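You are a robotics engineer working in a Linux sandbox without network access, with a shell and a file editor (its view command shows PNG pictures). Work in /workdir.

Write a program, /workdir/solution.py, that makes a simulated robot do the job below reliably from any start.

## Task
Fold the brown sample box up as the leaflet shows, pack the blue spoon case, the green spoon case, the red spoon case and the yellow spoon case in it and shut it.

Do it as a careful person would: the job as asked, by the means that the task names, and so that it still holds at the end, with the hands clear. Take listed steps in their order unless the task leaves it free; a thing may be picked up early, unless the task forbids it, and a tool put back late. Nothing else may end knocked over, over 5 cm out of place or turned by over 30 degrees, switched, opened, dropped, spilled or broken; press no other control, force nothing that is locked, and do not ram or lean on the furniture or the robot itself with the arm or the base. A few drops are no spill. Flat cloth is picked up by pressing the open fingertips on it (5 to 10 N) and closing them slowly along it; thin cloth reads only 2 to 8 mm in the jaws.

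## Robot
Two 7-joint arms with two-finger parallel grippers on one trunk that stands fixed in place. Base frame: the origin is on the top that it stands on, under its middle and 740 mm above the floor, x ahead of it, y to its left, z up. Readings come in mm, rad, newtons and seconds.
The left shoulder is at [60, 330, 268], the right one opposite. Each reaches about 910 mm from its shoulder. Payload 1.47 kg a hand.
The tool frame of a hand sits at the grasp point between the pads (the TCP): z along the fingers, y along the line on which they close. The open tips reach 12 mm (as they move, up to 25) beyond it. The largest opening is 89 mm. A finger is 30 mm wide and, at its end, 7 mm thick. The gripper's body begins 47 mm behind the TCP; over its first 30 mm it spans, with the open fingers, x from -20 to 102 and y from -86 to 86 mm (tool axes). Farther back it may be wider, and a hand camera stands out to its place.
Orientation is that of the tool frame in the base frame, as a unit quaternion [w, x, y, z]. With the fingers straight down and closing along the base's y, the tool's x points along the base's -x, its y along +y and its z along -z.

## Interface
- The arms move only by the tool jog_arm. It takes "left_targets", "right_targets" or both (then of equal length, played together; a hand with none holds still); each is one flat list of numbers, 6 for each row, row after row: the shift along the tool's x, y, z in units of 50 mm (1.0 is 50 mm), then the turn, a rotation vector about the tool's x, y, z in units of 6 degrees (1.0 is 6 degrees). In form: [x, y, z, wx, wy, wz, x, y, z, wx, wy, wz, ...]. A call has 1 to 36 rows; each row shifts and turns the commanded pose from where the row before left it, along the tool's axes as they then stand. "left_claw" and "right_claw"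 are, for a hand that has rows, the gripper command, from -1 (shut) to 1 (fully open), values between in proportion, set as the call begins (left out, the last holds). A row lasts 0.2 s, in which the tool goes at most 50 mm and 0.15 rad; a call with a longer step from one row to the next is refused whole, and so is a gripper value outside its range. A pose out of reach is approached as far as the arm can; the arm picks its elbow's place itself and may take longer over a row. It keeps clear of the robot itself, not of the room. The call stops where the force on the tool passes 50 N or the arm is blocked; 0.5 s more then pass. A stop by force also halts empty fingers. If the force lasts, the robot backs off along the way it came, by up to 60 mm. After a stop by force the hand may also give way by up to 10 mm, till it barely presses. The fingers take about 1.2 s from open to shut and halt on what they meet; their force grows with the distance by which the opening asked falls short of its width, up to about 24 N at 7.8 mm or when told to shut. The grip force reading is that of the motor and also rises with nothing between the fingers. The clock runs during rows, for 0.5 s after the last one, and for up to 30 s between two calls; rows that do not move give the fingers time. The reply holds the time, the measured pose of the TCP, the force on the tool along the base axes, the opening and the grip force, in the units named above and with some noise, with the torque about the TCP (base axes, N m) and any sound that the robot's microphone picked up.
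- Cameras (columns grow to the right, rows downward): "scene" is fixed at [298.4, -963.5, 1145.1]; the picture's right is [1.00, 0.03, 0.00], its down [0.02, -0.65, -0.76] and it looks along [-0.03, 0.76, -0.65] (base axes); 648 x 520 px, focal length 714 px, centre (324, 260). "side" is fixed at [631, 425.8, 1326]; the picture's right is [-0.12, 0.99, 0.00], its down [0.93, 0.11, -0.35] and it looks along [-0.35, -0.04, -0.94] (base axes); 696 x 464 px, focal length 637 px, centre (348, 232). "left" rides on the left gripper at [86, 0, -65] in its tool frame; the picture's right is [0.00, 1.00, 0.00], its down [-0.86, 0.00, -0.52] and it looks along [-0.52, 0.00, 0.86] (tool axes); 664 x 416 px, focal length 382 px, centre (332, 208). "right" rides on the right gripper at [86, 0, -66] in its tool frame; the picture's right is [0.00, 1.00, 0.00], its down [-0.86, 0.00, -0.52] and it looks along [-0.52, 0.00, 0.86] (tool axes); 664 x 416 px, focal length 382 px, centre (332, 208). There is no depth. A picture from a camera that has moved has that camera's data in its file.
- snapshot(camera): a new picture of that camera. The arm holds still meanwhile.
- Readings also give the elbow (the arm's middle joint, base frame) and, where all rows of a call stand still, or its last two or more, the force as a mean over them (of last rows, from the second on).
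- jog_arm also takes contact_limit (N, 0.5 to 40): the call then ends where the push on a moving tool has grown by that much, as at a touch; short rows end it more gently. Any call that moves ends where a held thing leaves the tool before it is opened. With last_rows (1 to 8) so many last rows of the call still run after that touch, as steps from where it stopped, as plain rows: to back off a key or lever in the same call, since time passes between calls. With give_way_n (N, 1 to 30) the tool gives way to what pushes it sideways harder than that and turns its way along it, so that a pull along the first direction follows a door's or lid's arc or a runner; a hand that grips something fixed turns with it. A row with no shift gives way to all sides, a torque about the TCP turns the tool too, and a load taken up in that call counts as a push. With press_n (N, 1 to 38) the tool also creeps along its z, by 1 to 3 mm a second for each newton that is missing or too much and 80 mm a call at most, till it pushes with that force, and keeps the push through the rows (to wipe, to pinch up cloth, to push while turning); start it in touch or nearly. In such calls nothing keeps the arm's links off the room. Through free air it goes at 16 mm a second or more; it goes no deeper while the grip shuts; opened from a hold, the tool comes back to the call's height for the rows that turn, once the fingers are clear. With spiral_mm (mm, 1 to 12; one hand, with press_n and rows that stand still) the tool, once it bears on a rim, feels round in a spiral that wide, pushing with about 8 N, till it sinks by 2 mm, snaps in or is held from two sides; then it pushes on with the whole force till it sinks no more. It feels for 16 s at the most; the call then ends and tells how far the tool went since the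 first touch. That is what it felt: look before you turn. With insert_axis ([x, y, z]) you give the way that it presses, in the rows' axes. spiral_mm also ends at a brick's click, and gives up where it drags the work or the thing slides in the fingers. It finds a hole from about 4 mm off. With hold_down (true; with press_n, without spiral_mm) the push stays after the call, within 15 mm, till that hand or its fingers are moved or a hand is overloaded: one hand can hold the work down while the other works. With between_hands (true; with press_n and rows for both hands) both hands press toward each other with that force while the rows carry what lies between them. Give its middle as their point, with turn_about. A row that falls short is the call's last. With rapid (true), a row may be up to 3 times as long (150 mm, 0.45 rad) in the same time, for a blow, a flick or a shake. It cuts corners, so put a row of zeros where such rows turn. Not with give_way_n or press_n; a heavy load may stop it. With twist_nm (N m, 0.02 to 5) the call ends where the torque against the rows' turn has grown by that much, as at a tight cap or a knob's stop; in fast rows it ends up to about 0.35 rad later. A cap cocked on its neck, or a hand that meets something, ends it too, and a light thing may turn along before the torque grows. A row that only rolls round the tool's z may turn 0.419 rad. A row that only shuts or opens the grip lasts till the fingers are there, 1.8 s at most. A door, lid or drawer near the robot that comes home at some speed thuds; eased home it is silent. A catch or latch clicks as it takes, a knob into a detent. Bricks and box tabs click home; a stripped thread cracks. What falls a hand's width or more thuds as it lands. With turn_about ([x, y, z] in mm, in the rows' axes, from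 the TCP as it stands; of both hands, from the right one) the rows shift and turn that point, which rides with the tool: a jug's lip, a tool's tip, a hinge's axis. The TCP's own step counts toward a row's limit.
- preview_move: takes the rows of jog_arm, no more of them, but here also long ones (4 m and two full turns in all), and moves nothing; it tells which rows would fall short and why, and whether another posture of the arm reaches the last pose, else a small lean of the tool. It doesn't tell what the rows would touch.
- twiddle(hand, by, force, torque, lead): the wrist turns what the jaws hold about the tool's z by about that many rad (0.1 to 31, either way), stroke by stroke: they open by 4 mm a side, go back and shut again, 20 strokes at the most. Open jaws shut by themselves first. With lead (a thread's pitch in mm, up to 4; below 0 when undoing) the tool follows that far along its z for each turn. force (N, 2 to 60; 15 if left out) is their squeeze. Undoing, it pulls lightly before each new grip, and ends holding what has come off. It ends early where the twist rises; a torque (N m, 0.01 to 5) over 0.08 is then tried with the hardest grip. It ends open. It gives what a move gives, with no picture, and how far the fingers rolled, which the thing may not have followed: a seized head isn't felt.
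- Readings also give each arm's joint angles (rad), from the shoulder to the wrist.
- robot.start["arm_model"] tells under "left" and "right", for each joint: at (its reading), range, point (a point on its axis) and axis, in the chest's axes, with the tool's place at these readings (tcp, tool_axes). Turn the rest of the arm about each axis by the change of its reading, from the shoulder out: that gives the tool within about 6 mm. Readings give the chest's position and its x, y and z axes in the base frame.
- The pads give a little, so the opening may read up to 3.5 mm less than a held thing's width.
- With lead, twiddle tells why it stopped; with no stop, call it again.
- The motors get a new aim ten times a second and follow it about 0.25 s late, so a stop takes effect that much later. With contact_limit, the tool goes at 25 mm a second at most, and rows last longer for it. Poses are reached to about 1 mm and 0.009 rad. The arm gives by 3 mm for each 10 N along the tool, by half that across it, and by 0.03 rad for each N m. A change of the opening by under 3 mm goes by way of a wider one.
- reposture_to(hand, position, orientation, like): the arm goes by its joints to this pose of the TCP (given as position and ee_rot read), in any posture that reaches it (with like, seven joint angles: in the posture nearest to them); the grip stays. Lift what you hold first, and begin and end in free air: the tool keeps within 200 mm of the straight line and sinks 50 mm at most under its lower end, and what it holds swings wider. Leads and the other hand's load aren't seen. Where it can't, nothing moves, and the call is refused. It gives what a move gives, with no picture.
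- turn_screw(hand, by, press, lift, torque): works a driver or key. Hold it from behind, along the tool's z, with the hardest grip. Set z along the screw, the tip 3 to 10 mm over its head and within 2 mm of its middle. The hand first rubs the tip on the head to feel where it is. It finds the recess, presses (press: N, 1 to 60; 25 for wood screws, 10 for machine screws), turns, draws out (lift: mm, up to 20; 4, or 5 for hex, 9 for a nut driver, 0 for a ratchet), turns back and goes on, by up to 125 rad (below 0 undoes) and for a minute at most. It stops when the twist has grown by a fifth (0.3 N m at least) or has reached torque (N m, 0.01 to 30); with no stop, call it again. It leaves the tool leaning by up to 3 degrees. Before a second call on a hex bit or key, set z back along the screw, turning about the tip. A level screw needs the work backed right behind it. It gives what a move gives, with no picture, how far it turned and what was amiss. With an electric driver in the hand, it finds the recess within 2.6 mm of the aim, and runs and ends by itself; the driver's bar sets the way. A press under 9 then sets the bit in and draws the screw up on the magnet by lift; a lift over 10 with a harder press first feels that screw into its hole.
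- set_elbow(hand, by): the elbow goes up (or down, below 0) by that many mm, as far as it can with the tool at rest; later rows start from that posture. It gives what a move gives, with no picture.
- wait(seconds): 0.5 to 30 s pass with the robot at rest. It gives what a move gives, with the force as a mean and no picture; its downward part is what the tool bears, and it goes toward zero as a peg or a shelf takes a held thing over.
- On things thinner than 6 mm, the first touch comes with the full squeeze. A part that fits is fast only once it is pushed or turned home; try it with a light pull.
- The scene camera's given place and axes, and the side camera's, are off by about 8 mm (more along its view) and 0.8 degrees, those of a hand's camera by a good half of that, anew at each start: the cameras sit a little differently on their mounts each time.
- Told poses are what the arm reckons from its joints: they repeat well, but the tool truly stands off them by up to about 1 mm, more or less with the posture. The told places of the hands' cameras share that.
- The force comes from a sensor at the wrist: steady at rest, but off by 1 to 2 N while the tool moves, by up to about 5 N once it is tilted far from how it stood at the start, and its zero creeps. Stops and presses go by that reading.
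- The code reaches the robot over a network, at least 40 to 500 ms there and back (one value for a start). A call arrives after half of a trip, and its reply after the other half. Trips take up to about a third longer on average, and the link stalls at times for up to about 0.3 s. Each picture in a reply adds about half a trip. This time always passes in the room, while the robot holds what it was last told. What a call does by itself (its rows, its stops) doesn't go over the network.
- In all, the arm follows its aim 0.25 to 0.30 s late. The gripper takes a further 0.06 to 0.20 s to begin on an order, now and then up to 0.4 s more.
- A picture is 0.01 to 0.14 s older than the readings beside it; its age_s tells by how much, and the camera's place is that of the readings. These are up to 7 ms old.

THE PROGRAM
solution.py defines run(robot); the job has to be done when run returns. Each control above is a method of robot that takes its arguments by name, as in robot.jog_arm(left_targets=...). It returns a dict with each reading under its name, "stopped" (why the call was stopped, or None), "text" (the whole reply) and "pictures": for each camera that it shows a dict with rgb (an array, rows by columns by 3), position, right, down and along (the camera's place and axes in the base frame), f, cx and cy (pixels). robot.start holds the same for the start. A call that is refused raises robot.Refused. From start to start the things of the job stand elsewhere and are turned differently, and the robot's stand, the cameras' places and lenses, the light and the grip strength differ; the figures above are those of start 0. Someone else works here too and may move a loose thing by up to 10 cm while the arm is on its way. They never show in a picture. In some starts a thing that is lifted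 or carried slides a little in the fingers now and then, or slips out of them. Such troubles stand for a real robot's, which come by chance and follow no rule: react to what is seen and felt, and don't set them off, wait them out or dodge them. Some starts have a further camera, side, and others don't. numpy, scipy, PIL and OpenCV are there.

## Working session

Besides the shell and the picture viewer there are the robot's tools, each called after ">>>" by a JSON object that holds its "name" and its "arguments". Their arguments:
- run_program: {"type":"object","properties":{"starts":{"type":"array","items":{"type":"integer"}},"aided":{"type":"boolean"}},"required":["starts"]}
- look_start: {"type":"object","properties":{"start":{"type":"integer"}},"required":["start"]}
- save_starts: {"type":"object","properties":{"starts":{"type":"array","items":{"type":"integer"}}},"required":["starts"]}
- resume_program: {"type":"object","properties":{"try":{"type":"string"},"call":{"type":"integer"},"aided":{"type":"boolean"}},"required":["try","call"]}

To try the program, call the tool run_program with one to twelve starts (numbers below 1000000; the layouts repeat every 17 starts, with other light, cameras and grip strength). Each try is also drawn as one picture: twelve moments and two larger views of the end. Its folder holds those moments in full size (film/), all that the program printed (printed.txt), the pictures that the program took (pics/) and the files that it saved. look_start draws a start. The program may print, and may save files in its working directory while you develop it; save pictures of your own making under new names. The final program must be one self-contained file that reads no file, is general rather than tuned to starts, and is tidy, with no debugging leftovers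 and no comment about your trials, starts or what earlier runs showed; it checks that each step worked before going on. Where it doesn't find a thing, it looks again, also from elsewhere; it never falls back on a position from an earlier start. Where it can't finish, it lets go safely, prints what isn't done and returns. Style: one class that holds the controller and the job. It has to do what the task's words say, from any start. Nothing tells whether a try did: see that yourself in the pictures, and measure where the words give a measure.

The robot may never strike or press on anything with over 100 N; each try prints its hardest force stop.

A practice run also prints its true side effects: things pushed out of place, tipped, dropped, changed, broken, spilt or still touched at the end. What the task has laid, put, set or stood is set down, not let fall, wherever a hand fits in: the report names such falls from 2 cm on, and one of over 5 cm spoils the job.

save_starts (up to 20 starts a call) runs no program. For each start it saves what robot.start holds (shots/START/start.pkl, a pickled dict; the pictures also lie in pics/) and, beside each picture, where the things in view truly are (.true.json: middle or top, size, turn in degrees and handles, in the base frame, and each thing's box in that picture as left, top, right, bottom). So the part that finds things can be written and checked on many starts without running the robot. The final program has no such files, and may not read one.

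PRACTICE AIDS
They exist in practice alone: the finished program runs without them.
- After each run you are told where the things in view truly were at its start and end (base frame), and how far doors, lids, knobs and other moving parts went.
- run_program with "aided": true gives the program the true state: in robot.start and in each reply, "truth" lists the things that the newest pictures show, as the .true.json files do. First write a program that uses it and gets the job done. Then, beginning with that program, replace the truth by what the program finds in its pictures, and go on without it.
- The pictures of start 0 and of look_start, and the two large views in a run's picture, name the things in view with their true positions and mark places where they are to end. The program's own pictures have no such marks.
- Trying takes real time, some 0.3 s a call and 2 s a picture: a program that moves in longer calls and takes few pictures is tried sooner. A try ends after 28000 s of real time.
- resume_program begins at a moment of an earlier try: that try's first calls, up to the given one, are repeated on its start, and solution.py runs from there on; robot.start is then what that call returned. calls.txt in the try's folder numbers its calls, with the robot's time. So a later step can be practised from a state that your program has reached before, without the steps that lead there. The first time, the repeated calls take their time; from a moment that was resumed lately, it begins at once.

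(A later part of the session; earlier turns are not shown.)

```bash
cd /workdir; cat src/g_job.py src/h_run.py; cat src/e_plan.py
```

```text
    # ------------------------------------------------------------------ the job

    def survey(self):
        """Look round the table, find the box and the cases, and map what else stands there."""
        self.grip(dict.fromkeys(HANDS, 0))
        triples = []
        for hand, gain in self.views(AREA):
            triples.append(self.stereo(hand))
            if gain < .05 or len(triples) > 7:
                break
        shots = [triple[0] for triple in triples]
        self.balance(shots)
        if self.search(shots) < .4:
            self.find_box()
        self.fit(shots, reaches=(24, 12, 6))
        self.spot_cases(shots, HUES)
        self.map_room(triples)
        self.map_room(triples + self.calibrate(shots))
        self.find_cases(set(HUES) - set(self.spot_cases(shots, HUES)))

    def calibrate(self, shots=()):
        """Find how each hand's camera sits from pictures of the box from several sides; gives those pictures."""
        outline = spread(self.place, edges(self.folds)) * (1, 1, 0)
        triples = [self.stereo(hand) for hand in HANDS
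                   for _, gain in itertools.islice(self.views(outline, [hand], again=.5), 2) if gain > .25]
        own = [triple[0] for triple in triples]
        share = self.fit([*shots, *own], list(self.folds), (12, 12, 6, 4), calibrate=True)
        self.calibrated = len(own) == 4 and share > .6
        return triples

    def loose(self):
        """The creases whose angles the box's silhouette tells."""
        held = ROLLED if self.folds.get('inner wall', 0) > 80 else ()
        return [name for name, angle in self.folds.items() if name not in held and not ('ear' in name and angle > 70)]

    def lid_height(self):
        return lid_end(self.folds.get('back wall', 0), self.folds.get('lid', 0))[2]

    def look(self, hands, states=({},), strides=(), doubt=0.0, **options):
        """Fit the box to new pictures, in the best of some states of its creases; raises if it is not seen there."""
        shots, known = [self.snap(hand) for hand in hands], (self.place, self.folds)
        self.scan(shots, states, strides)
        start = self.place, self.folds
        share = self.fit(shots, self.loose(), doubt=doubt, **options)
        if share < .8 and not strides:  # it may have been shoved farther than that fit reaches
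            near, (self.place, self.folds) = (self.place, self.folds), start
            wide = self.fit(shots, self.loose(), (24, 12, 6, 4), doubt=doubt)
            if wide < share + .12:
                self.place, self.folds = near
            else:
                share = wide
        if share < (.55 if strides else .45):
            self.place, self.folds = known
            raise Trouble('the box is not where it was')

    def confirm(self, hands, slack=10.0):
        """Make sure that the box has stayed in its place, as far as these hands' cameras show it."""
        place = self.place
        if self.lid_height() > 60:
            self.overlook(hands)
        self.look(hands, doubt=1.0, slack=slack, reaches=(12, 6, 4) if slack > 5 else (6, 4))
        if norm((self.place - place) * (1, 1, 2)) > 15:
            raise Trouble('the box has moved')

    def locate(self, hands=HANDS, states=()):
        """Find the box again after it may have moved."""
        states = [{}, *states, *outcomes('back wall') * bool(self.lid_height() > 60)]
        try:
            self.overlook(hands)
            self.look(hands, states, STRIDES, reaches=(24, 12, 6, 4))
        except Trouble:
            self.find_box(states)

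    def find_box(self, states=({},)):
        """Look for the box from where the hands are, then from elsewhere."""
        place, folds, shots = self.place, self.folds, []
        near = [self.discs(spread(place, edges(folds, spacing=80)) * (1, 1, 0), 60)] if self.calibrated else []
        for hand, _ in itertools.chain([(hand, 0) for hand in HANDS],
                                       *(itertools.islice(self.views(area), 5) for area in [*near, AREA])):
            shots = shots[-3:] + [self.snap(hand)]
            if len(shots) > 1 and self.search(shots) > .3:
                found = []
                for self.place in [place] * len(near) + [self.place + UP * turn for turn in (0, 90, 180, 270)]:
                    self.folds = folds
                    found.append((self.scan(shots, states, STRIDES) * (1 if found else 1.03), self.place, self.folds))
                _, self.place, self.folds = max(found, key=lambda option: option[0])
                if self.fit(shots, self.loose(), (24, 12, 6, 4)) > .6:
                    return
            self.place, self.folds = place, folds
        raise Trouble('the box is nowhere to be seen')

    def find_cases(self, colours):
        """Look for cases, first round the others and then all over the table."""
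        near = [self.discs(np.array(list(self.cases.values())) * (1, 1, 0), 80)] if self.cases else []
        views = itertools.chain(*(itertools.islice(self.views(area), count) for area, count in zip([*near, AREA], (4, 9))))
        while colours:
            hand, _ = next(views, (None, 0))
            if not hand:
                break
            colours = colours - set(self.spot_cases([self.snap(hand)], colours))
        if colours - set(self.cases):
            raise Trouble('a case is nowhere to be seen: ' + ', '.join(colours))

    def attempt(self, steps):
        """Do the next step in the way that has most room, or move the box where there is none."""
        name, stances, act = steps[0]
        self.find_cases(set(HUES) - set(self.cases) - self.done)
        if name in HUES and self.note_packed(name):
            return
        if name in HUES and not self.grasps(name):
            self.draw_out(name)
        for _ in range(10):
            margins, options = self.leeway(name, stances(name), self.place[None], enough=99)
            ranked = sorted((self.effort(*option) - 4 * min(margin, 20), number)
                            for number, (margin, option) in enumerate(zip(margins[:, 0], options)) if margin > 0)
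            if ranked and not self.is_barred(self.place[None])[0]:
                for _, number in np.roll(ranked[:4], -(self.tries[name] // 2), axis=0):
                    with suppress(NoWay):
                        return act(name, *options[int(number)])
                self.barred.append(self.place)
            self.move_box(steps)
            if not self.calibrated:
                self.calibrate()
        raise Trouble('the box does not come to a place where the %s can be reached' % name)

    def effort(self, way, hand):
        """How far the arms have to turn to take up a stance."""
        return sum(5 * abs(self.posture(name, *stack([placed(self.place, poses[0])]))[1][0] - self.joints(name)).sum()
                   for name, poses in ((hand, way.work), (OTHER[hand], way.hold)) if poses)

    def withdraw(self):
        """Let go and rise, whatever the hands were doing; a hand that holds the box down goes last."""
        for hand in sorted(HANDS, key=lambda hand: -self.gap(hand)):
            with suppress(Trouble):
                if 1 < self.gap(hand) < 45 and self.aim[hand][0][2] < HOVER - 1:
                    self.grip({hand: self.gap(hand) + 16})
                self.let_go([hand])

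    def recover(self, name, trouble):
        """Get ready for another try at a step: where there was no place for it, with less room kept round the arms."""
        self.tries[name] += 1
        if self.tries[name] > 8:
            raise trouble
        print('Trying the %s again: %s.' % (name, trouble))
        if isinstance(trouble, NoPlace):
            self.daring = min(self.daring + 5, 10)
        self.withdraw()
        self.locate(HANDS, outcomes(name) + outcomes(self.steps()[0][0]) * (name == 'back wall'))
        self.barred = [self.place] if self.tries[name] == 4 else []

    def run(self):
        try:
            self.survey()
            while steps := self.steps():
                steps = steps if self.done else self.opening(steps)
                name = steps[0][0]
                try:
                    self.attempt(steps)
                    self.barred, self.daring = [], 0
                except Trouble as trouble:
                    self.recover(name, trouble)
            print('The box is folded, packed and shut.')
        except Trouble as trouble:
            print('Not done: %s (%s).' % (', '.join(step[0] for step in self.steps()), trouble))
            self.withdraw()
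            with suppress(Trouble):
                self.overlook()


def run(robot):
    Job(robot).run()

    # ------------------------------------------------------------------ the ways to do each step

    def steps(self):
        """What is still to do, in its order: a name, a function for its stances and one that does it.

        A step that keeps failing waits till the end of its stage.
        """
        stages = [(['left side', 'right side'], self.crease_stances, self.crease),
                  ([name for name in PANELS if 'ear' in name], self.ear_stances, self.tuck_ear),
                  (['front wall'], self.front_stances, self.roll_front),
                  (['left wing', 'right wing', 'flap'], self.crease_stances, self.crease),
                  (HUES, self.case_stances, self.pack),
                  (['back wall'], self.back_stances, self.raise_back),
                  (['lid'], self.lid_stances, self.shut_lid)]
        return [(name, stances, act) for names, stances, act in stages
                for name in sorted(names, key=lambda name: self.tries[name] // 3) if name not in self.done]

    def crease_stances(self, name):
        _, crease, out, corners = PANELS[name]
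        along, length = np.cross(UP, out), ((corners - np.array(crease)) @ out[:2]).max()
        ways = []
        for shift in (0,) if 'wing' in name else (0, -32, 32):
            origin = np.r_[crease, 0] + along * shift
            for camera, other in itertools.product((along, -along), repeat=2):
                at = upright(origin, out, camera)
                hold = holding(origin - out * (114 if name == 'flap' else 140), -out, other)
                ways.append(stance([at(length + 14, 0), at(-28, 8)], [hold], at=at, out=out, length=length))
        return ways

    def ear_stances(self, name):
        _, crease, out, _ = PANELS[name]
        side = V * np.sign(crease[1])
        sweep = []
        for angle in np.linspace(-50, 159 if 'front' in name else 165, 18):
            face = out * sin(angle) + side * cos(angle)
            sweep.append(out * 63.5 + side * 91.5 + UP * 16 + 36 * (out * cos(angle) - side * sin(angle))
                         + face * (1.5 + 15 * abs(face[0]) + 12 * abs(face[1])))
        ways, back = [], unit(-out - side)
        for camera in (out, -out):
            path = [tip_pose(point, -UP, camera) for point in sweep]
            holds = [holding(U * shift - side * 50, -side, other) for shift in (0, -25, 25) for other in (U, -U)]
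            holds += [holding(-behind * out - aside * side, away, other * np.cross(UP, away))
                      for behind, aside, away in ((15, 38, back), (100, 35, back), (100, 0, -out)) for other in (1, -1)]
            ways += [stance(path[::5] + path[-1:], [hold], path=path) for hold in holds]
        return ways

    def front_stances(self, name):
        ways = []
        for side in (V, -V):
            edge, at = upright(113.5 * U + 15 * side, U, side), upright(30 * side, U, side)
            ways.append(stance([edge(66, 0), at(167, 110), at(56, 8)], [holding(-25 * U - 48 * side, -U, -side)],
                               gaps=(40, 0), edge=edge, at=at))
        return ways

    def grasps(self, colour, width=CASE_WIDTH):
        """For each hand, the most upright ways to take a case across: the poses in which it is taken and set down."""
        found = []
        for lean, tilt, turn, hand in itertools.product((0, 15, -15, 28, -28, 40, -40), (0, 8, -8), (0, 180), HANDS):
            frame = self.cases[colour] + UP * (turn + 90 * (width == CASE_LENGTH))
            tips = (-8 * sin(lean), 0, GRASP_HEIGHT + 15 * abs(sin(lean)) + 30 * abs(sin(tilt)))
            held, taken = (tip_pose(tips, leaning(U, lean) + V * sin(a), U, width) for a in (0, tilt))
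            pose = placed(frame, taken)
            if self.can_grasp(hand, pose, width):
                stretched = self.posture(hand, *stack([pose]))[2][0] < 10
                found.append(SimpleNamespace(hand=hand, width=width, case=self.cases[colour], pose=pose, held=held,
                                             slant=abs(lean) + 2 * abs(tilt) + 20 * stretched))
        return [grasp for grasp in found if all(grasp.slant <= rival.slant for rival in found if rival.hand == grasp.hand)]

    def can_grasp(self, hand, pose, width):
        poses = stack([pose, self.approach(pose), above(pose, HOVER)])
        return self.room(hand, *poses, width + GRASP_PLAY, LINK_BALLS).min() > 0

    @staticmethod
    def approach(grasp):
        return above(moved(grasp, -90 * grasp[1][:, 2]), HOVER)

    def case_stances(self, name):
        ways = []
        space = norm((SLOTS[:, None] - np.reshape(self.packed, (-1, 3))) * (1, .7, 0)).min(1, initial=44)
        space[2:] -= space[:2] == 44  # on each side the back place is filled first
        for grasp in self.grasps(name):
            for slot, turn in itertools.product(SLOTS[space == space.max()], (90, -90)):
                pose = placed(slot + UP * turn, moved(grasp.held, -UP))
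                if pose[1][1, 2] * slot[1] > -5:
                    ways.append(stance([pose], gaps=(44, 0), hands=[grasp.hand], grasp=grasp, slot=slot))
        return ways

    def back_stances(self, name):
        ways, flap = [], np.clip(self.folds.get('flap', 70), 60, 80)
        for camera, other in itertools.product((V, -V), repeat=2):
            pinch = [tip_pose(LID_PIVOT + 169.5 * rising(angle) + 14 * rising(flap + .9 * angle),
                              leaning(U, flap + .9 * angle - 90), camera) for angle in range(0, 46, 5)]
            push = [pushing(LID_PIVOT + (169 - angle / 12) * rising(angle), 30 - max(0, angle - 50) / 2, camera, 25)
                    for angle in [12, *range(20, 96, 5)]]
            ears = [tip_pose((u, v, 22), -UP, camera) for v in (40, -40) for u in (-102, -70, -102)]
            ways.append(stance([pinch[0], pinch[-1], moved(push[0], -32 * U), push[8], push[-1], ears[1], ears[4]],
                               [tip_pose(PINCH, -UP, other)], gaps=(24, 24), ears=ears, pinch=pinch, push=push))
        return ways

    def lid_stances(self, name):
        def stop(u, z):
            pose = tip_pose((u, 0, z), leaning(U, 22), U, 80)
            return moved(pose, 15 * pose[1][:, 0])

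        ways = []
        for camera in (V, -V):
            def press(lid, u=3.5, camera=camera):
                pose = tip_pose((u, 0, 48.5 + ((u + 66.5) * cos(lid) + 1.5) / sin(lid)), leaning(-U, 30), camera, 84)
                return moved(pose, -42 * rising(150))

            push = []
            for angle in np.linspace(16, 68, 14):
                share = np.clip((2 * angle - 60) / 50, 0, 1)
                low = pushing(lid_end(angle, angle), 30, camera, 27, 84)
                high = pushing(lid_end(angle, angle) - 36.5 * rising(2 * angle) + 1.5 * rising(2 * angle - 90), 30, camera, 0, 84)
                push.append(moved(low, share * (high[0] - low[0])))
            ways.append(stance([moved(push[0], -20 * U), push[7], press(90)], [stop(81, 33.5), stop(92, 98), stop(53, 68)],
                               gaps=(84, 80), push=push, press=press, stop=stop))
        return ways

    # ------------------------------------------------------------------ where a step can be done

    def arm_at(self, hand, poses, gap, places):
        """For each place of the box: the least margin of an arm that comes down and passes these poses, and its balls."""
        poses = [above(poses[0], HOVER), *poses]
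        points, turns = stack(poses)
        points = spread(places, points)
        turns = (yaw(places[:, 2])[:, None] @ turns).reshape(-1, 3, 3)
        links, joints, margin = self.posture(hand, points.reshape(-1, 3), turns, np.tile(np.arange(len(poses)) > 1, len(places)))
        balls = self.balls(hand, links, gap)
        margin = np.minimum(margin, self.clearance(hand, balls)).reshape(points.shape[:2])
        margin = np.where(points[..., 2] < 32, np.minimum(margin, self.support(points) - 10), margin).min(1)
        joints = joints.reshape(*points.shape[:2], 7)
        margin[np.any((abs(joints - joints[:, :1])[..., 6] > 3) & (joints[..., 5] > .3), axis=1)] = -99
        return margin + self.daring, balls.reshape(*points.shape[:2], *balls.shape[1:])

    def leeway(self, name, ways, places, enough=25):
        """The margin of each way and hand for a step at each place of the box, till one has enough; and those options."""
        options = [(way, hand) for way in ways for hand in way.hands]
        margins = np.full((len(options) + 1, len(places)), -99.0)
        limit = np.minimum(self.support(places) - 60, 40)
        if family(name):
            points = spread(places, edges(self.folds, family(name)))
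            limit = np.min([limit, self.off_robot(points).min(1), self.off_things(points).min(1) - 2 + self.daring], axis=0)
        for row, (way, hand) in zip(margins, options):
            left = np.flatnonzero((limit > 0) & (margins.max(0) < enough))
            if len(left):
                margin, mine = self.arm_at(hand, way.work, way.gaps[0], places[left])
                keep = margin > 0
                left, margin, mine = left[keep], np.minimum(margin, limit[left])[keep], mine[keep]
            if len(left) and way.hold:
                held, theirs = self.arm_at(OTHER[hand], way.hold, way.gaps[1], places[left])
                margin = np.minimum(margin, held)
                for k in np.flatnonzero(margin > 0):
                    apart = self.apart(mine[k], theirs[k], hands=False)
                    margin[k] = min(margin[k], apart[:2, 0].min(), apart[:, 1:].min())
            if len(left):
                row[left] = margin
        return margins, options

    def is_barred(self, places):
        """Which places are near one where the step in hand has failed."""
        offs = places[:, None] - np.reshape(self.barred, (-1, 3))
        return np.any(np.hypot(norm(offs[..., :2]), 2 * wrap(offs[..., 2])) < 55, axis=1)

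    def off_robot(self, points):
        """How far points, and what lies under them, stay from the arms' feet and from the pole."""
        pole = norm(points[..., :2] - np.clip(points[..., :1], -25, 35) * (points[..., 2:] > 52) * (1, 0)) - 50
        return np.minimum(self.off_feet(points * (1, 1, 0)), pole)

    def off_things(self, points):
        cells = np.moveaxis((points - MAP_CORNER)[..., :2] / CELL, -1, 0)
        return ndimage.map_coordinates(self.ground, cells, order=1, mode='nearest')

    # ------------------------------------------------------------------ moving the box

    def handles(self):
        """Poses in which a hand can move the box: a pinch of a standing wall or, while there is none, a press."""
        if 'front wall' in self.done:
            return [tip_pose(PINCH + V * shift, -UP, camera) for camera in (V, -V) for shift in (-32, 32)]
        poses = []
        for name in [name for name in CREASED if name in self.done][:2]:
            _, crease, out, _ = PANELS[name]
            point, along = np.r_[crease, 18] + 24 * cos(self.folds[name]) * out, np.cross(UP, out)
            poses += [tip_pose(point + along * shift, -UP, camera) for camera in (along, -along)
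                      for shift in ((0,) if 'wing' in name else (-32, 32))]
        return poses or [tip_pose((u, v, CARD), -UP, camera, DRAG_GAP) for camera in (U, -U, V, -V)
                         for u, v in ((0, 0), (-165, 0), (25, 55), (25, -55))]

    def box_room(self, places, outline):
        """For each place, the box's margins to things, to the table's edges, and to the robot when raised and flat."""
        points = spread(places, outline)
        robot = self.off_robot(points)
        return np.c_[self.off_things(points).min(1) - 12 + self.daring, self.support(points).min(1) / 2 + 50,
                     robot[:, outline[:, 2] > 15].min(1, initial=99) - 8, robot.min(1)]

    def way_out(self, places, shape, failed):
        """The costs and the predecessors of ways from the box's place; layer 0 is for a box that is let go."""
        here = np.argmin(norm(places - self.place))
        outline = np.r_[edges(self.folds, spacing=30), [0 * U, -175 * U]]
        *gaps, under = batched(lambda part: self.box_room(part, outline), places).T
        gaps = np.array(gaps)
        allowed = np.all(gaps > np.minimum(gaps[:, [here]] - 3, 0), axis=0)
        toll = 1 + np.maximum(20 - gaps, 0).sum(0) / 6 + np.maximum(-under, 0) / 25
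        grips = list(itertools.product(HANDS, self.handles()))
        margins = np.full((len(grips) + 1, len(places)), -99.0)
        for row, (hand, pose) in zip(margins[1:], grips):
            gap = 24 if self.done else DRAG_GAP
            row[allowed] = batched(lambda part: self.arm_at(hand, [pose], gap, part)[0], places[allowed])
        margins[:, here] += 6  # the box is here already, so no error of getting here has to be allowed for
        margins[failed, here] = -99
        layers, nodes = margins > 2, np.arange(margins.size).reshape(margins.shape)
        links = [(*pair, 200 + 30 * np.maximum(10 - margin[layer], 0)) for layer, margin, own in zip(layers, margins, nodes)
                 for pair in itertools.permutations((nodes[0][layer], own[layer]))]
        cells = np.arange(len(places)).reshape(shape)
        for step in set(itertools.product((-1, 0, 1), repeat=3)) - {(0, 0, 0)}:
            onward = np.roll(cells, step, (0, 1, 2)).ravel()
            length = norm((places[onward] - places)[:, :2])
            layer, start = np.nonzero(layers[1:] & layers[1:, onward] & (length < 50) & (shape[2] > abs(step[2])))
            cost = np.hypot(length[start], 30 * step[2]) * np.maximum(toll[start], toll[onward[start]])
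            links.append((nodes[layer + 1, start], nodes[layer + 1, onward[start]], cost))
        first, second, cost = map(np.concatenate, zip(*links))
        graph = sparse.csr_matrix((cost, (first, second)), (layers.size, layers.size))
        costs, before = dijkstra(graph, indices=here, return_predecessors=True)
        return costs[:len(places)] + 60 * toll, before, grips

    def opening(self, steps):
        """The steps with that crease in front to which the flat blank is brought most easily, a side if it can be."""
        def cost(step):
            name, stances, _ = step
            extra = 300 * ('side' not in name) + 500 * (self.tries[name] // 3)
            with suppress(Trouble):
                near = self.leeway(name, stances(name), self.place[None])[0].max() > 0
                return extra + (0 if near else self.plan_move([step]).cost)
            return 1e6 + extra

        first = min((step for step in steps if step[0] in CREASED), key=cost)
        return sorted(steps, key=lambda step: step is not first)

    def plan_move(self, steps, failed=()):
        """A way to where most of the next steps can be done: its cost, and its first grip and leg."""
        x, y, angle = self.place
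        turns = np.arange(0, 360 if self.done else 1, 10)  # a press cannot turn the flat blank
        places = grid(np.arange(x % 25 - 50, 600, 25), np.arange(y % 25 - 675, 675, 25), angle + turns)
        shape, places = places.shape[:3], places.reshape(-1, 3)
        costs, before, grips = self.way_out(places, shape, list(failed))
        goals = np.flatnonzero(np.isfinite(costs) & (before[:len(places)] >= 0) & ~self.is_barred(places))
        least = np.full(len(places), 25.0)
        for number, (name, stances, _) in enumerate(steps if self.done else steps[:1]):
            ways = stances(name)
            margin = batched(lambda part: self.leeway(name, ways, part)[0].max(0), places[goals])
            needed = 8 if number or not (margin > 1).any() else min(8, margin.max() - 1)
            if not (margin > needed).any():
                if not number:
                    raise NoPlace('there is no place for the box where the %s can be reached' % name)
                break
            least[goals] = np.minimum(least[goals], margin)
            goals = goals[margin > needed]
        way = [goals[np.argmin(costs[goals] - (40 if self.done else 10) * least[goals])]]
        while before[way[0]] >= 0:
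            way.insert(0, before[way[0]])
        layer = way[1] // len(places)
        leg = places[[node % len(places) for node in itertools.takewhile(lambda n: n // len(places) == layer, way[1:])]]
        leg[:, 2] = np.unwrap(leg[:, 2], period=360)
        leg[1:-1] = (leg[:-2] + 2 * leg[1:-1] + leg[2:]) / 4
        hand, pose = grips[layer - 1]
        return SimpleNamespace(cost=costs[way[-1]], layer=layer, hand=hand, pose=pose, leg=leg)
```

```bash
cd /workdir; cat src/c_motion.py; cat rt.sh trc.sh dev/roll.py dev/w.py mk.py
```

```text
    # ------------------------------------------------------------------ moving the arms

    def pose(self, hand):
        w, x, y, z = self.last[hand + '_ee_rot']
        return np.array(self.last[hand + '_position'], float), Rotation.from_quat([x, y, z, w]).as_matrix()

    def joints(self, hand):
        return np.array(self.last[hand + '_joint angles'], float)

    def gap(self, hand):
        return self.last[hand + '_finger_gap']

    def force(self, hand):
        """The force on the tool since it was last tared, in the box frame."""
        return (np.array(self.last[hand + '_ft_force'], float) - self.zero[hand]) @ yaw(self.place[2])

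    def tare(self, hand):
        self.zero[hand] = np.array(self.last[hand + '_ft_force'], float)

    def jog(self, paths, step=40.0, gaps=None, rest=0, limit=None, check=True):
        """Move hands through lists of poses; a hand without any keeps its aim, and so its push."""
        ways = {hand: subdivided([self.aim[hand], *paths.get(hand, ())], step) for hand in HANDS}
        count = max(map(len, ways.values())) + rest
        ways = {hand: way + way[-1:] * (count - len(way)) for hand, way in ways.items()}
        extra = {hand + '_claw': float(np.clip(2 * gap / FULL_GAP - 1, -1, 1)) for hand, gap in (gaps or {}).items()}
        if limit:
            extra['contact_limit'] = limit
        for first in range(0, count - 1, 36):
            targets = {hand + '_targets': rows(way[first:first + 37]) for hand, way in ways.items()}
            self.last = self.robot.jog_arm(**targets, **extra)
            self.clicks += self.last['text'].count('click')
            eased = re.search(r'row (\d+).*left the tool', self.last['stopped'] or '')
            if eased and not any(self.load.values()):  # card that gives way between the fingers ends a call too
                self.aim = {hand: self.pose(hand) for hand in HANDS}
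                left = min(first + int(eased[1]) + 1, count - 1)
                return self.jog({hand: way[left:] for hand, way in ways.items()}, step, None, 0, limit)
            if self.last['stopped']:
                break
        self.arrive({hand: path[-1] for hand, path in paths.items()}, check)

    def arrive(self, goals, check=True):
        """Note the new aims, or raise if the last call was stopped or fell short of them."""
        if self.last['stopped']:
            self.aim = {hand: self.pose(hand) for hand in HANDS}
            raise Trouble(self.last['stopped'])
        self.aim.update(goals)
        for hand, goal in goals.items():
            short = norm(self.pose(hand)[0] - goal[0])
            if check and short > 6 + .7 * norm(self.last[hand + '_ft_force']):
                self.jog({hand: [self.pose(hand)]}, check=False)
                self.aim[hand] = self.pose(hand)
                raise Trouble('the %s hand stayed %.0f mm short of its aim' % (hand, short))

    def go(self, hand, poses, gap=None, **options):
        """Move one hand through poses of the box frame."""
        self.jog({hand: [placed(self.place, pose) for pose in poses]},
                 gaps=None if gap is None else {hand: gap}, **options)

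    def nudge(self, hand, by, **options):
        """Shift one hand's aim along the axes of the box frame."""
        self.jog({hand: [moved(self.aim[hand], yaw(self.place[2]) @ by)]}, **options)

    def steer(self, hand, pose, **options):
        """Move to a pose of the box frame, aiming off by as much as the load bends the arm aside."""
        bent = np.clip((self.aim[hand][0] - self.pose(hand)[0]) * (1, 1, 0), -8, 8)
        self.go(hand, [moved(pose, bent @ yaw(self.place[2]))], **options)

    def grip(self, gaps):
        """Open or shut hands and give the fingers time."""
        change = max((abs(gap - self.gap(hand)) for hand, gap in gaps.items()), default=0)
        if change > 1:
            self.jog({}, gaps=gaps, rest=2 + int(change / 14))

    def rise(self, hands=HANDS, height=HOVER):
        self.jog({hand: [above(self.aim[hand], height)] for hand in hands}, step=25)

    def overlook(self, hands=HANDS):
        """Rise as high as there is room, for a wider view."""
        for hand in hands:
            poses = [above(self.aim[hand], height) for height in np.linspace(HOVER, LOOKOUT, 7)[1:]]
            apart = self.apart(self.balls_at(hand, poses, self.gap(hand)), self.balls_now(OTHER[hand]))[:, 0]
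            free = np.minimum(self.room(hand, *stack(poses), self.gap(hand)), apart - 15) > 0
            if free[0]:
                self.jog({hand: [poses[np.argmin(np.r_[free, False]) - 1]]})

    # ------------------------------------------------------------------ reach and clearance

    def links(self, hand, joints):
        """TCP, tool axes, wrist and elbow for a stack of joint angles."""
        q = np.atleast_2d(joints) * MIRROR[hand]
        upper = Rotation.from_euler('ZYZ', q[:, :3])
        lower = upper * Rotation.from_euler('YZ', q[:, 3:5] * (1, 0))
        last = lower * Rotation.from_euler('ZY', q[:, 4:6])
        elbow = self.shoulder[hand] + upper.apply(UPPER_ARM)
        wrist = elbow + lower.apply(FOREARM)
        turns = (last * Rotation.from_rotvec(np.outer(q[:, 6] + np.pi, UP))).as_matrix()
        return wrist + last.apply(WRIST), turns, wrist, elbow

    def posture(self, hand, points, turns, passing=False):
        """For stacked poses with the elbow up: the links, the joint angles and the margin of reach.

        In poses that are only passed, the wrist may straighten: the arm then swings its elbow aside.
        """
        shoulder, fingers = self.shoulder[hand], turns[:, :, 2]
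        upper, lower = norm(UPPER_ARM), norm(FOREARM)
        back = points - fingers * WRIST[2]
        outward = unit((back - shoulder) * (1, 1, 0))
        aside = unit(outward - fingers * dot(outward, fingers)[:, None])
        for _ in range(4):
            wrist = back + aside * WRIST[0]
            span, ahead = norm(wrist - shoulder), unit((wrist - shoulder) * (1, 1, 0))
            corner = np.arccos(np.clip((upper ** 2 + span ** 2 - lower ** 2) / (2 * upper * span), -1, 1))
            rise = np.arcsin((wrist - shoulder)[:, 2] / span) + corner
            elbow = shoulder + upper * (ahead * np.cos(rise)[:, None] + UP * np.sin(rise)[:, None])
            fall = np.arctan2((wrist - elbow)[:, 2], dot(wrist - elbow, ahead)) + np.arctan(FOREARM[0] / FOREARM[2])
            forearm = ahead * np.cos(fall)[:, None] + UP * np.sin(fall)[:, None]
            across = forearm - fingers * dot(forearm, fingers)[:, None]
            bend = dot(across, aside)
            aside = unit(aside + 2 * unit(across) * np.sign(bend)[:, None])
        roll = np.arctan2(dot(aside, turns[:, :, 1]), dot(aside, turns[:, :, 0]))
        pitch = np.arctan2(UPPER_ARM[2], UPPER_ARM[0]) - rise
        sideways, hinge = np.cross(UP, ahead), np.cross(aside, fingers)
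        joints = np.stack([np.radians(bearing(ahead)), pitch, 0 * pitch, np.pi / 2 - pitch - fall,
                           np.arctan2(dot(np.cross(sideways, hinge), forearm), dot(sideways, hinge)),
                           np.arctan2(bend, dot(forearm, fingers)), -roll], -1) * MIRROR[hand]
        wrist_margin = np.where(passing & (bend < .3), 99, np.minimum(100 * (2.9 - abs(roll)), 250 * (bend - .12)))
        margin = np.min([span - 150, 632 - span, dot(wrist - shoulder, outward) - 60, wrist_margin], axis=0)
        return (points, turns, wrist, elbow), joints, margin

    def balls(self, hand, links, gap):
        """The middles of the balls that stand for an arm, those of the hand first."""
        points, turns, wrist, elbow = links
        local = HAND[:, :3] + np.outer(HAND[:, 4], V) * gap
        arm = [wrist + (elbow - wrist) * t for t in (0, .25, .5, .75, 1)] + [(elbow + self.shoulder[hand]) / 2]
        return np.concatenate([points[:, None] + local @ turns.transpose(0, 2, 1), np.stack(arm, 1)], 1)

    def balls_at(self, hand, poses, gap):
        return self.balls(hand, self.posture(hand, *stack(poses))[0], gap)

    def balls_now(self, hand):
        return self.balls(hand, self.pose_links(hand), self.gap(hand))

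    def pose_links(self, hand):
        return stack([self.pose(hand)]) + self.links(hand, self.joints(hand))[2:]

    def clearance(self, hand, balls, first=0):
        """How far each stack of balls keeps from the room's things, from this ball on, and from the robot."""
        cells = np.moveaxis((balls - MAP_CORNER) / CELL, -1, 0)
        clear = ndimage.map_coordinates(self.field, cells, order=1, mode='nearest')
        clear[:, :first] = np.inf
        kept = np.interp(balls[:, :len(HAND), 2], (80, 110), (83, 72))  # what the robot keeps free round its feet
        clear[:, :len(HAND)] = np.minimum(clear[:, :len(HAND)], self.off_feet(balls[:, :len(HAND)], kept))
        off = balls - self.shoulder[OTHER[hand]]
        off -= UP * np.clip(off[..., 2:], 0, 110)
        return (np.minimum(clear, norm(off) - SHOULDER_RADIUS) - RADII).min(1)

    def off_feet(self, points, radius=FOOT_RADIUS):
        """How far points stay from the arms' columns and the plugs behind them."""
        x, y, z = np.moveaxis(points, -1, 0)
        ahead, aside = x - self.shoulder['left'][0], abs(y) - self.shoulder['left'][1]
        plug = np.sqrt((ahead + 70) ** 2 + aside ** 2 + (z - 25) ** 2) - 35
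        return np.minimum(np.hypot(ahead, aside) - radius, plug)

    def room(self, hand, points, turns, gap=0.0, first=0):
        """For stacked poses, the lesser of the margin of reach and the clearance."""
        links, _, margin = self.posture(hand, points, turns)
        return np.minimum(margin, self.clearance(hand, self.balls(hand, links, gap), first))

    @staticmethod
    def apart(mine, theirs, hands=True):
        """The clearance between two arms, for each posture of one against each of the other."""
        a, b = mine.reshape(-1, 3), theirs.reshape(-1, 3)
        off = np.sqrt(np.maximum(dot(a, a)[:, None] + dot(b, b) - 2 * a @ b.T, 0))
        off = off.reshape(*mine.shape[:2], *theirs.shape[:2])
        if not hands:
            off[:, :WRIST_BALLS, :, :WRIST_BALLS] = np.inf
        return (off - RADII[:, None, None] - RADII).min(axis=(1, 3))

    # ------------------------------------------------------------------ travelling

    def route(self, hand, start, joints, goal, other):
        """Poses to pass on a free way up, across by the joints and down, or None."""
        box = cKDTree(spread(self.place, edges(self.folds))) if self.place is not None else None

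        def free(balls):
            off = (box.query(balls)[0] - RADII).min(1) - self.load[hand] if box else np.full(len(balls), 99.0)
            return np.array([self.clearance(hand, balls), self.apart(balls, other)[:, 0], off]).min(1)

        ends = np.r_[self.balls(hand, self.links(hand, joints), self.gap(hand)), self.balls_at(hand, [goal], self.gap(hand))]
        needed = np.minimum(free(ends) - 4, (0, 15, 20))
        foot = self.shoulder[hand] * (1, 1, 0)
        detours = [(0, None), *itertools.product((.5, 0, 1), (400, 300, 235, 500))]
        ceiling = max(LOOKOUT, start[0][2], goal[0][2]) + 20 if self.done else np.inf
        for shift, (share, radius), height in itertools.product((above, level), detours, (HOVER, 190, 235, LOOKOUT)):
            way = [shift(start, height), shift(goal, height)]
            if radius:
                middle = self.links(hand, (1 - share, share) @ self.posture(hand, *stack(way))[1])
                way.insert(1, (foot + unit((middle[0][0] - foot) * (1, 1, 0)) * radius + UP * height, middle[1][0]))
            _, stops, margin = self.posture(hand, *stack([start, *way, goal]))
            rise = stops[1] - stops[0]
            stops[:2] = joints, joints + rise * (abs(rise).max() < 1)
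            passed = np.concatenate([np.linspace(a, b, 12) for a, b in zip(stops, stops[1:])])
            links = self.links(hand, passed)
            heights = links[0][12:-12, 2]
            if (margin[1:-1].min() >= min(0, margin[[0, -1]].min()) - 5
                    and HOVER - 25 < heights.min() and heights.max() < ceiling
                    and np.all(free(self.balls(hand, links, self.gap(hand))) >= needed)):
                return way + [goal]
        return None

    def follow(self, hand, way):
        """Take a route: straight up, across by the joints where it is far, and straight down."""
        if norm(way[0][0] - self.aim[hand][0]) > 2:
            self.jog({hand: way[:1]}, step=25)
        for pose in way[1:-1]:
            like = self.posture(hand, *stack([pose]))[1][0]
            if abs(like - self.joints(hand)).max() < .3:
                self.jog({hand: [pose]})
                continue
            x, y, z, w = Rotation.from_matrix(pose[1]).as_quat().tolist()
            self.aim[OTHER[hand]] = self.pose(OTHER[hand])
            try:
                self.last = self.robot.reposture_to(hand=hand, position=pose[0].tolist(), orientation=[w, x, y, z],
                                                    like=like.tolist())
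            except self.robot.Refused as refusal:
                raise NoWay('the %s arm was refused its way: %s' % (hand, refusal))
            self.arrive({hand: pose})
        if norm(way[-1][0] - way[-2][0]) > 2:
            self.jog({hand: way[-1:]}, step=25)

    def rests(self, hand, avoid):
        """Poses in which an arm may wait clear of some postures of the other, the best first."""
        foot = self.shoulder[hand] * (1, 1, 0)
        roll = self.joints(hand)[6] * MIRROR[hand][6]
        poses = [(foot + heading(angle) * radius + UP * height, axes(-UP, heading(angle - np.degrees(turn))))
                 for angle in range(-90, 91, 15) for radius in (270, 330, 400) for height in (170, 250)
                 for turn in (np.clip(roll, -2.6, 2.6), 0, 1.5, -1.5)]
        links, joints, margin = self.posture(hand, *stack(poses))
        balls = self.balls(hand, links, self.gap(hand))
        room, apart = np.minimum(margin, self.clearance(hand, balls)), self.apart(balls, avoid).min(1)
        merit = np.minimum(apart, 90) + np.minimum(room, 25) - 10 * abs(joints - self.joints(hand)).sum(1)
        return [poses[i] for i in np.argsort(-merit) if room[i] > 3 and apart[i] > 5][:1]

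    def travel(self, goals, later=()):
        """Bring hands to poses of the base frame; an idle arm also makes way for the later poses of the other."""
        goals = dict(goals)
        ends = {hand: self.balls_at(hand, [goal, *later], self.gap(hand)) for hand, goal in goals.items()}
        for hand in HANDS:
            if hand not in goals and self.apart(self.balls_now(hand), ends[OTHER[hand]]).min() < 40:
                goals.update({hand: pose for pose in self.rests(hand, ends[OTHER[hand]])})
        asides = [[(hand, pose) for pose in self.rests(
            hand, np.concatenate([self.balls_now(OTHER[hand]), ends.get(OTHER[hand], self.balls_now(OTHER[hand]))]))]
            for hand in HANDS]
        for before in ([], *asides, asides[0] + asides[1], asides[1] + asides[0]):
            for order in itertools.permutations(goals.items()):
                at = {hand: (self.aim[hand], self.joints(hand)) for hand in HANDS}
                balls, legs = {hand: self.balls_now(hand) for hand in HANDS}, []
                for hand, goal in before + list(order):
                    end = self.balls_at(hand, [goal], self.gap(hand))
                    way = self.apart(end, balls[OTHER[hand]]).min() > -3 and self.route(
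                        hand, *at[hand], goal, balls[OTHER[hand]])
                    if not way:
                        break
                    legs.append((hand, way))
                    at[hand], balls[hand] = (goal, self.posture(hand, *stack([goal]))[1][0]), end
                else:
                    for hand, way in legs:
                        self.follow(hand, way)
                    return
        raise NoWay('there is no free way for the arms')
#!/bin/bash
# rt.sh STATE ERR OVER PATH
(echo "ERR=$2; OVER=$3; PATH=$4"; cat dev/roll.py) > /tmp/patch.py; python mk.py from=${1%@*} call=${1#*@} patch=/tmp/patch.py
#!/bin/bash
# trc.sh RUN [from to]: each traced move with the true angles after it
grep -v -E 'snap|FIT|TRU|TEXT|ARM' runs/$1/log.txt | sed -E 's/ [lr] F\[[^]]*\]//g; s/ [0-9]+s (jog|rep|wai) / /; s/[a-z_]+\/([a-z_]+) /\1 /g; s/[a-z_]+\/([a-z_]+) /\1 /; s/ +/ /g; s/\[ /[/g' | python3 -c "
import sys,re
prev=''
for l in sys.stdin:
    l=l.rstrip()
    if 'TRC' in l:
        d=dict(re.findall(r'([A-Z]+)=(-?\d+)',l)); e=re.search(r'ERR \[([^]]*)\]',l)
        n=int(prev.split()[0])
        if ${2:-0}<=n<=${3:-99999}: print(prev[:70].ljust(70),'| ${4:-FW WT IW}'[:2],*[k+'='+d.get(k,'0') for k in '${4:-FW WT IW LFE RFE LS RS}'.split()],'e',e and e[1].split()[0])
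    elif l.startswith(('==','!!')): print(l[:100])
    prev=l
"
T=r.r.snapshot(camera='scene'); r.n+=1
for t in T['truth']: r.T[t['name']]=t
b=r.T['brown sample box']; tp=np.array([*b['centre'][:2],b['yaw']-90.]); tp[2]=j.place[2]+wrap(tp[2]-j.place[2],180)
j.place=tp+np.r_[ERR*heading(tp[2])[:2],0]
hand=min(HANDS,key=lambda h:-j.pose(h)[0][2]); other=OTHER[hand]; j.zero[other]=np.zeros(3); j.tare(hand)
side=V*np.sign(((j.pose(hand)[0]-j.place*(1,1,0))@yaw(j.place[2]))[1]); at=upright(30*side,U,side)
def pad(u,height,gap,lean):
    return tip_pose(U*u+30*side+UP*height+gap/2*(U*cos(lean)-UP*sin(lean)),leaning(U,lean),side,gap)
def roll_front():
    r.trace='roll_front'
    g=OVER[0]
    j.go(hand,[pad(147,110,g,0),pad(147,58,g,0)],gap=g)
    j.go(hand,[pad(u,z,g,l) for u,z,l in OVER[1]],step=6)
    for u,z,g,l in PATH:
        j.bear(other,25); j.steer(hand,pad(u,z,g,l),gap=g,step=3)
    for u, height in ((61, 5), (64, 8), (66, 11), (67, 15), (67, 20), (66, 26)):
        if j.gap(hand) > 12: j.go(hand, [at(u, height)], gap=0, step=2, rest=3)
globals().update(locals())
try: roll_front(); r.trace=None
except Trouble as e: log('!!',e)
j.withdraw(); raise KeyboardInterrupt


import base64, pickle, sys, time, zlib, traceback
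np.set_printoptions(precision=1, suppress=True, linewidth=250)
SH={'left front ear':'LFE','right front ear':'RFE','left back ear':'LBE','right back ear':'RBE','left side':'LS','right side':'RS','front wall':'FW','wall top':'WT','inner wall':'IW','back wall':'BW','lid':'LID','lid flap':'FL','left lid wing':'LW','right lid wing':'RW','flap':'FL','left wing':'LW','right wing':'RW'}
LOG=open('log.txt','w')
def log(*a): print(*a,file=LOG,flush=True)
class Spy:
    def __init__(s,r): s.r=r; s.start=r.start; s.Refused=r.Refused; s.n=0; s.job=None; s.T={}; s.t=0; s.trace=None
    def __getattr__(s,name):
        f=getattr(s.r,name)
        def call(**k):
            fr=sys._getframe(1); st=[]
            while fr and fr.f_code.co_name!='run':
                if fr.f_code.co_name not in('jog','go','nudge','<listcomp>','<genexpr>','attempt','follow','views'): st.append(fr.f_code.co_name)
                fr=fr.f_back
            s.n+=1
            try: o=f(**k)
            except s.Refused as e: log(s.n,'REFUSED',e); s.n-=1; raise
            j=s.job; w='/'.join(list(dict.fromkeys(st[::-1]))[-3:])
            if name=='preview_move': log(s.n,'PREVIEW',o['text']); return o
            if name=='snapshot':
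                for t in o.get('truth',[]): s.T[t['name']]=t
                s.seen={t['name'] for t in o.get('truth',[])}
                log(s.n,'snap',k['camera'],w)
            else:
                s.t=o['time_s']; pl=j.place if j.place is not None and 'survey' not in st else np.zeros(3); out=[]
                for h in HANDS:
                    mv=k.get('hand')==h or any(k.get(h+'_targets',[])) or h+'_claw' in k; F=(np.array(o[h+'_ft_force'])-j.zero[h])@yaw(pl[2])
                    if mv: out.append('%s %s F%s g%.1f'%(h[0].upper(),(np.array(o[h+'_position'])-pl*(1,1,0))@yaw(pl[2]),F,o[h+'_finger_gap']))
                    elif norm(F)>4: out.append('%s F%s'%(h[0],F))
                snd=[l for l in o['text'].splitlines() if 'sound' in l.lower() or 'heard' in l.lower() or 'micro' in l.lower()]
                log(s.n,'%.0fs'%s.t,name[:3],w,*out,o['stopped'] or '',*snd)
                if s.trace and s.trace in st and 'press' not in st and 'prise' not in st:
                    p=s.r.snapshot(camera='scene'); s.n+=1
                    for t in p.get('truth',[]): s.T[t['name']]=t
                    log(s.n,'snap scene'); log('  TRC',j.truth())
            return o
        return call
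class Dev(Job):
    def truth(s):
        T=s.robot.T; b=T.get('brown sample box')
        if not b: return ''
        tp=np.array([*b['centre'][:2],b['yaw']-90]); e=s.place-tp; e[2]=wrap(e[2],180); e=np.r_[(e*(1,1,0))@yaw(s.place[2])[:,:2],e[2]]
        return 'ERR %s tilt %s '%(e,b['tilt'])+' '.join(f"{SH[n[17:]]}={t['now']:.0f}" for n,t in T.items() if 'now' in t and n[17:] in SH and abs(t['now'])>.5)
    def fit(s,*a,**k):
        r=Job.fit(s,*a,**k); log('  FIT %.2f'%r,s.place,' '.join('%s=%.0f'%(SH.get(n,n),v) for n,v in s.folds.items() if abs(v)>.5 and n in SH)); t=s.truth()
        if t: log('  TRU',t)
        return r
    def sight_case(s,shot,c,*a):
        r=Job.sight_case(s,shot,c,*a); s.sc[c]=max(s.sc.get(c,0),r[0]); return r
    def spot_cases(s,shots,colours,*a,**k):
        s.sc={}
        r=Job.spot_cases(s,shots,colours,*a,**k)
        for c in colours:
            t=s.robot.T.get(c+' spoon case'); si=[]
            log('  CASE',c,s.cases.get(c) if c in r else None,'%.2f'%s.sc.get(c,0),'true',t and (t['centre'],t['yaw'],t['tilt']))
        return r
    def plan_move(s,steps,*a):
        t=time.time(); o=Job.plan_move(s,steps,*a); log('  MOVE',steps[0][0],o.hand,o.pose[0],o.pose[1][:,0],o.leg[0],'->',o.leg[-1],len(o.leg),'cost %.0f'%o.cost,'%.0fs'%(time.time()-t)); return o
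    def travel(s,*a,**k):
        try: return Job.travel(s,*a,**k)
        except NoWay as e: log('  NOWAY',e); raise
    def attempt(s,steps):
        d={k:v for k,v in s.__dict__.items() if k not in('robot','field','ground','last','survey','go')}
        pickle.dump(d,open('state%d.pkl'%s.robot.n,'wb')); log('== STEP',steps[0][0],'call',s.robot.n,'try',s.tries[steps[0][0]],'t %.0f'%s.robot.t,'real %.0f'%(time.time()-T0),'mem %.0f'%(__import__('resource').getrusage(0).ru_maxrss/1e3))
        if steps[0][0]==STOP: raise KeyboardInterrupt
        try: return Job.attempt(s,steps)
        except Trouble as e:
            log('!! TROUBLE',steps[0][0],e)
            if 'short' in str(e) or 'stopped' in str(e):
                log('   TEXT',' | '.join(l for l in s.last['text'].split('\n') if not l.startswith(('left_','right_','chest','time'))))
                for h in HANDS: log('   ARM',h,s.pose(h)[0],'x',s.pose(h)[1][:,0],'q',(s.joints(h)*10).round()/10,'el',np.array(s.last[h+'_elbow']),'model el',s.posture(h,*stack([s.pose(h)]))[0][3][0])
            if ONCE: exec(ONCE,{**globals(),'j':s,'r':s.robot}); raise KeyboardInterrupt
            raise
T0=time.time()
def run(robot):
    r=Spy(robot)
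    if RESUME:
        j=Dev.__new__(Dev); j.__dict__.update(pickle.loads(zlib.decompress(base64.b64decode(RESUME)))); j.robot=r; j.__dict__.setdefault('barred',[]); j.__dict__.setdefault('clicks',0); j.__dict__.setdefault('daring',0); j.__dict__.setdefault('vacant',[]); j.last=robot.start; r.n=CALL
        if 'left_position' not in j.last or True: r.job=j; j.last=r.wait(seconds=.5)
        j.chart(j.things,np.zeros((0,3))); j.survey=lambda:None
        for h in HANDS:
            if norm(j.aim[h][0]-j.pose(h)[0])>15: j.aim[h]=j.pose(h); log('AIM RESET',h)
    else: j=Dev(r)
    r.job=j
    try: exec(PATCH,{**globals(),'j':j,'r':r}); j.run()
    except KeyboardInterrupt: print('stopped')
    except Exception: print(traceback.format_exc()[-1500:]); log(traceback.format_exc())
    log('END t %.0f'%r.t,'real %.0f'%(time.time()-T0),'mem %.0f'%(__import__('resource').getrusage(0).ru_maxrss/1e3))
"""mk.py [stop=NAME] [from=RUN:CALL] [patch=CODE]: build solution.py with the dev wrapper"""
import sys,subprocess,base64,zlib
a=dict(x.split('=',1) for x in sys.argv[1:])
res,call='',0
if a.get('patch','').endswith('.py'): a['patch']=open(a['patch']).read()
if a.get('once','').endswith('.py'): a['once']=open(a['once']).read()
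if 'from' in a:
    run,call=a['from'].split(':'); res=base64.b64encode(zlib.compress(open(f'runs/{run}/state{call}.pkl','rb').read())).decode()
open('/tmp/opt.py','w').write(f"\n\nSTOP={a.get('stop')!r}\nCALL={a.get('call',call)}\nPATCH={a.get('patch','')!r}\nONCE={a.get('once','')!r}\nRESUME={res!r}\n")
subprocess.run(['./build.sh','/tmp/opt.py','dev/w.py'])
```

```bash
cd /workdir; ./rt.sh 073_start42:338@397 -3.5 "(46,[(107,68,0),(77,78,4),(66,81,8),(58,78.4,12),(51,73.8,16),(45,67.4,19),(41,60,20)])" "[(38,54,41,20),(34,44,41,14),(31.5,33,40,6),(31,27,40,0),(35,20,34,0),(39.5,14,29,0),(40.5,6,29,0)]"; ls runs | tail -5
```

```text
072_start49
072_start50
073_start42
074_start42
075_start42
```

>>> {"name": "resume_program", "arguments": {"try": "073_start42", "call": 397, "aided": true}}

```text
start 42: the program did not end by itself; ended at 713 s after 37 calls; force stops 0; side effects: none; picture: runs/076_start42/film.png
truly, at the start (base frame, mm): brown sample box middle [64.0, -163.0, 2.0], turned -86.0 degrees; blue spoon case middle [104.0, -537.0, 14.0], turned 0.0 degrees; brown sample box inside top [66.0, -163.0, 3.0], turned -86.0 degrees; green spoon case middle [201.0, -542.0, 14.0], turned -5.0 degrees; red spoon case middle [108.0, -463.0, 14.0], turned -7.0 degrees; yellow spoon case middle [206.0, -469.0, 14.0], turned -1.0 degrees; box leaflet middle [492.0, -116.0, 133.0], turned -74.0 degrees; brown sample box lid flap middle [319.0, -145.0, 2.0], turned to 0.0 degrees (shut 90.0, open 0.0); brown sample box left lid wing middle [234.0, -46.0, 2.0], turned to 0.0 degrees (shut 90.0, open 0.0); brown sample box lid middle [239.0, -150.0, 2.0], turned to -0.0 degrees (shut 90.0, open 0.0); brown sample box right lid wing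 middle [249.0, -254.0, 2.0], turned to 0.0 degrees (shut 90.0, open 0.0); blue t-shirt middle [281.0, -750.0, 22.0], its own corners (two of the hem, then the upper outer ends) [[441.0, -860.0, 40.0], [171.0, -851.0, 34.0], [124.0, -728.0, 20.0], [419.0, -704.0, 36.0]], the middle of its top edge [247.0, -626.0, 44.0], 23% lying open; brown sample box left back ear middle [145.0, -42.0, 2.0], turned to 0.0 degrees (shut 90.0, open 0.0); brown sample box back wall middle [154.0, -157.0, 2.0], turned to -0.0 degrees (shut 90.0, open 0.0); laundry basket middle [285.0, -750.0, 25.0], turned -90.0 degrees; steel tray middle [155.0, -503.0, 6.0], turned -3.0 degrees
truly, at the end (base frame, mm): brown sample box middle [299.0, 202.0, 2.0], turned -54.0 degrees; blue spoon case middle [104.0, -537.0, 14.0], turned 0.0 degrees; brown sample box inside top [300.0, 203.0, 3.0], turned -54.0 degrees; green spoon case middle [201.0, -542.0, 14.0], turned -5.0 degrees; red spoon case middle [108.0, -463.0, 14.0], turned -7.0 degrees; yellow spoon case middle [206.0, -469.0, 14.0], turned -1.0 degrees; brown sample box wall top middle [248.0, 164.0, 49.0], turned to 76.4 degrees (shut 90.0, open 0.0); brown sample box inner wall middle [251.0, 167.0, 27.0], turned to 102.4 degrees (shut 90.0, open 0.0); brown sample box front wall middle [245.0, 163.0, 25.0], turned to 89.6 degrees (shut 90.0, open 0.0); brown sample box right front ear middle [284.0, 114.0, 26.0], turned to 89.6 degrees (shut 90.0, open 0.0); brown sample box left back ear middle [314.0, 294.0, 26.0], turned to 83.5 degrees (shut 90.0, open 0.0); brown sample box left side middle [245.0, 276.0, 25.0], turned to 88.6 degrees (shut 90.0, open 0.0); brown sample box right side middle [353.0, 127.0, 25.0], turned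 to 88.5 degrees (shut 90.0, open 0.0); brown sample box left front ear middle [211.0, 215.0, 26.0], turned to 89.6 degrees (shut 90.0, open 0.0); brown sample box back wall middle [372.0, 255.0, 2.0], turned to 0.0 degrees (shut 90.0, open 0.0); brown sample box right back ear middle [388.0, 185.0, 26.0], turned to 91.8 degrees (shut 90.0, open 0.0)
truly, parts that move: brown sample box lid flap turns from 90 (shut) to 0 (open) degrees: 0 at the start, 0 to 0 on the way, 0 at the end; brown sample box left lid wing turns from 90 (shut) to 0 (open) degrees: 0 at the start, 0 to 0 on the way, 0 at the end; brown sample box lid turns from 90 (shut) to 0 (open) degrees: -0 at the start, -0 to -0 on the way, -0 at the end; brown sample box right lid wing turns from 90 (shut) to 0 (open) degrees: 0 at the start, 0 to 0 on the way, 0 at the end; brown sample box left back ear turns from 90 (shut) to 0 (open) degrees: 0 at the start, 0 to 83.5 on the way, 83.5 at the end; brown sample box back wall turns from 90 (shut) to 0 (open) degrees: -0 at the start, -0 to 0.2 on the way, 0 at the end; brown sample box left side turns from 90 (shut) to 0 (open) degrees: 76.3 at the start, 76.3 to 90.2 on the way, 88.6 at the end; brown sample box inner wall turns from 90 (shut) to 0 (open) degrees: 6.8 at the start, 6.8 to 108.7 on the way, 102.4 at the end
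stopped
```

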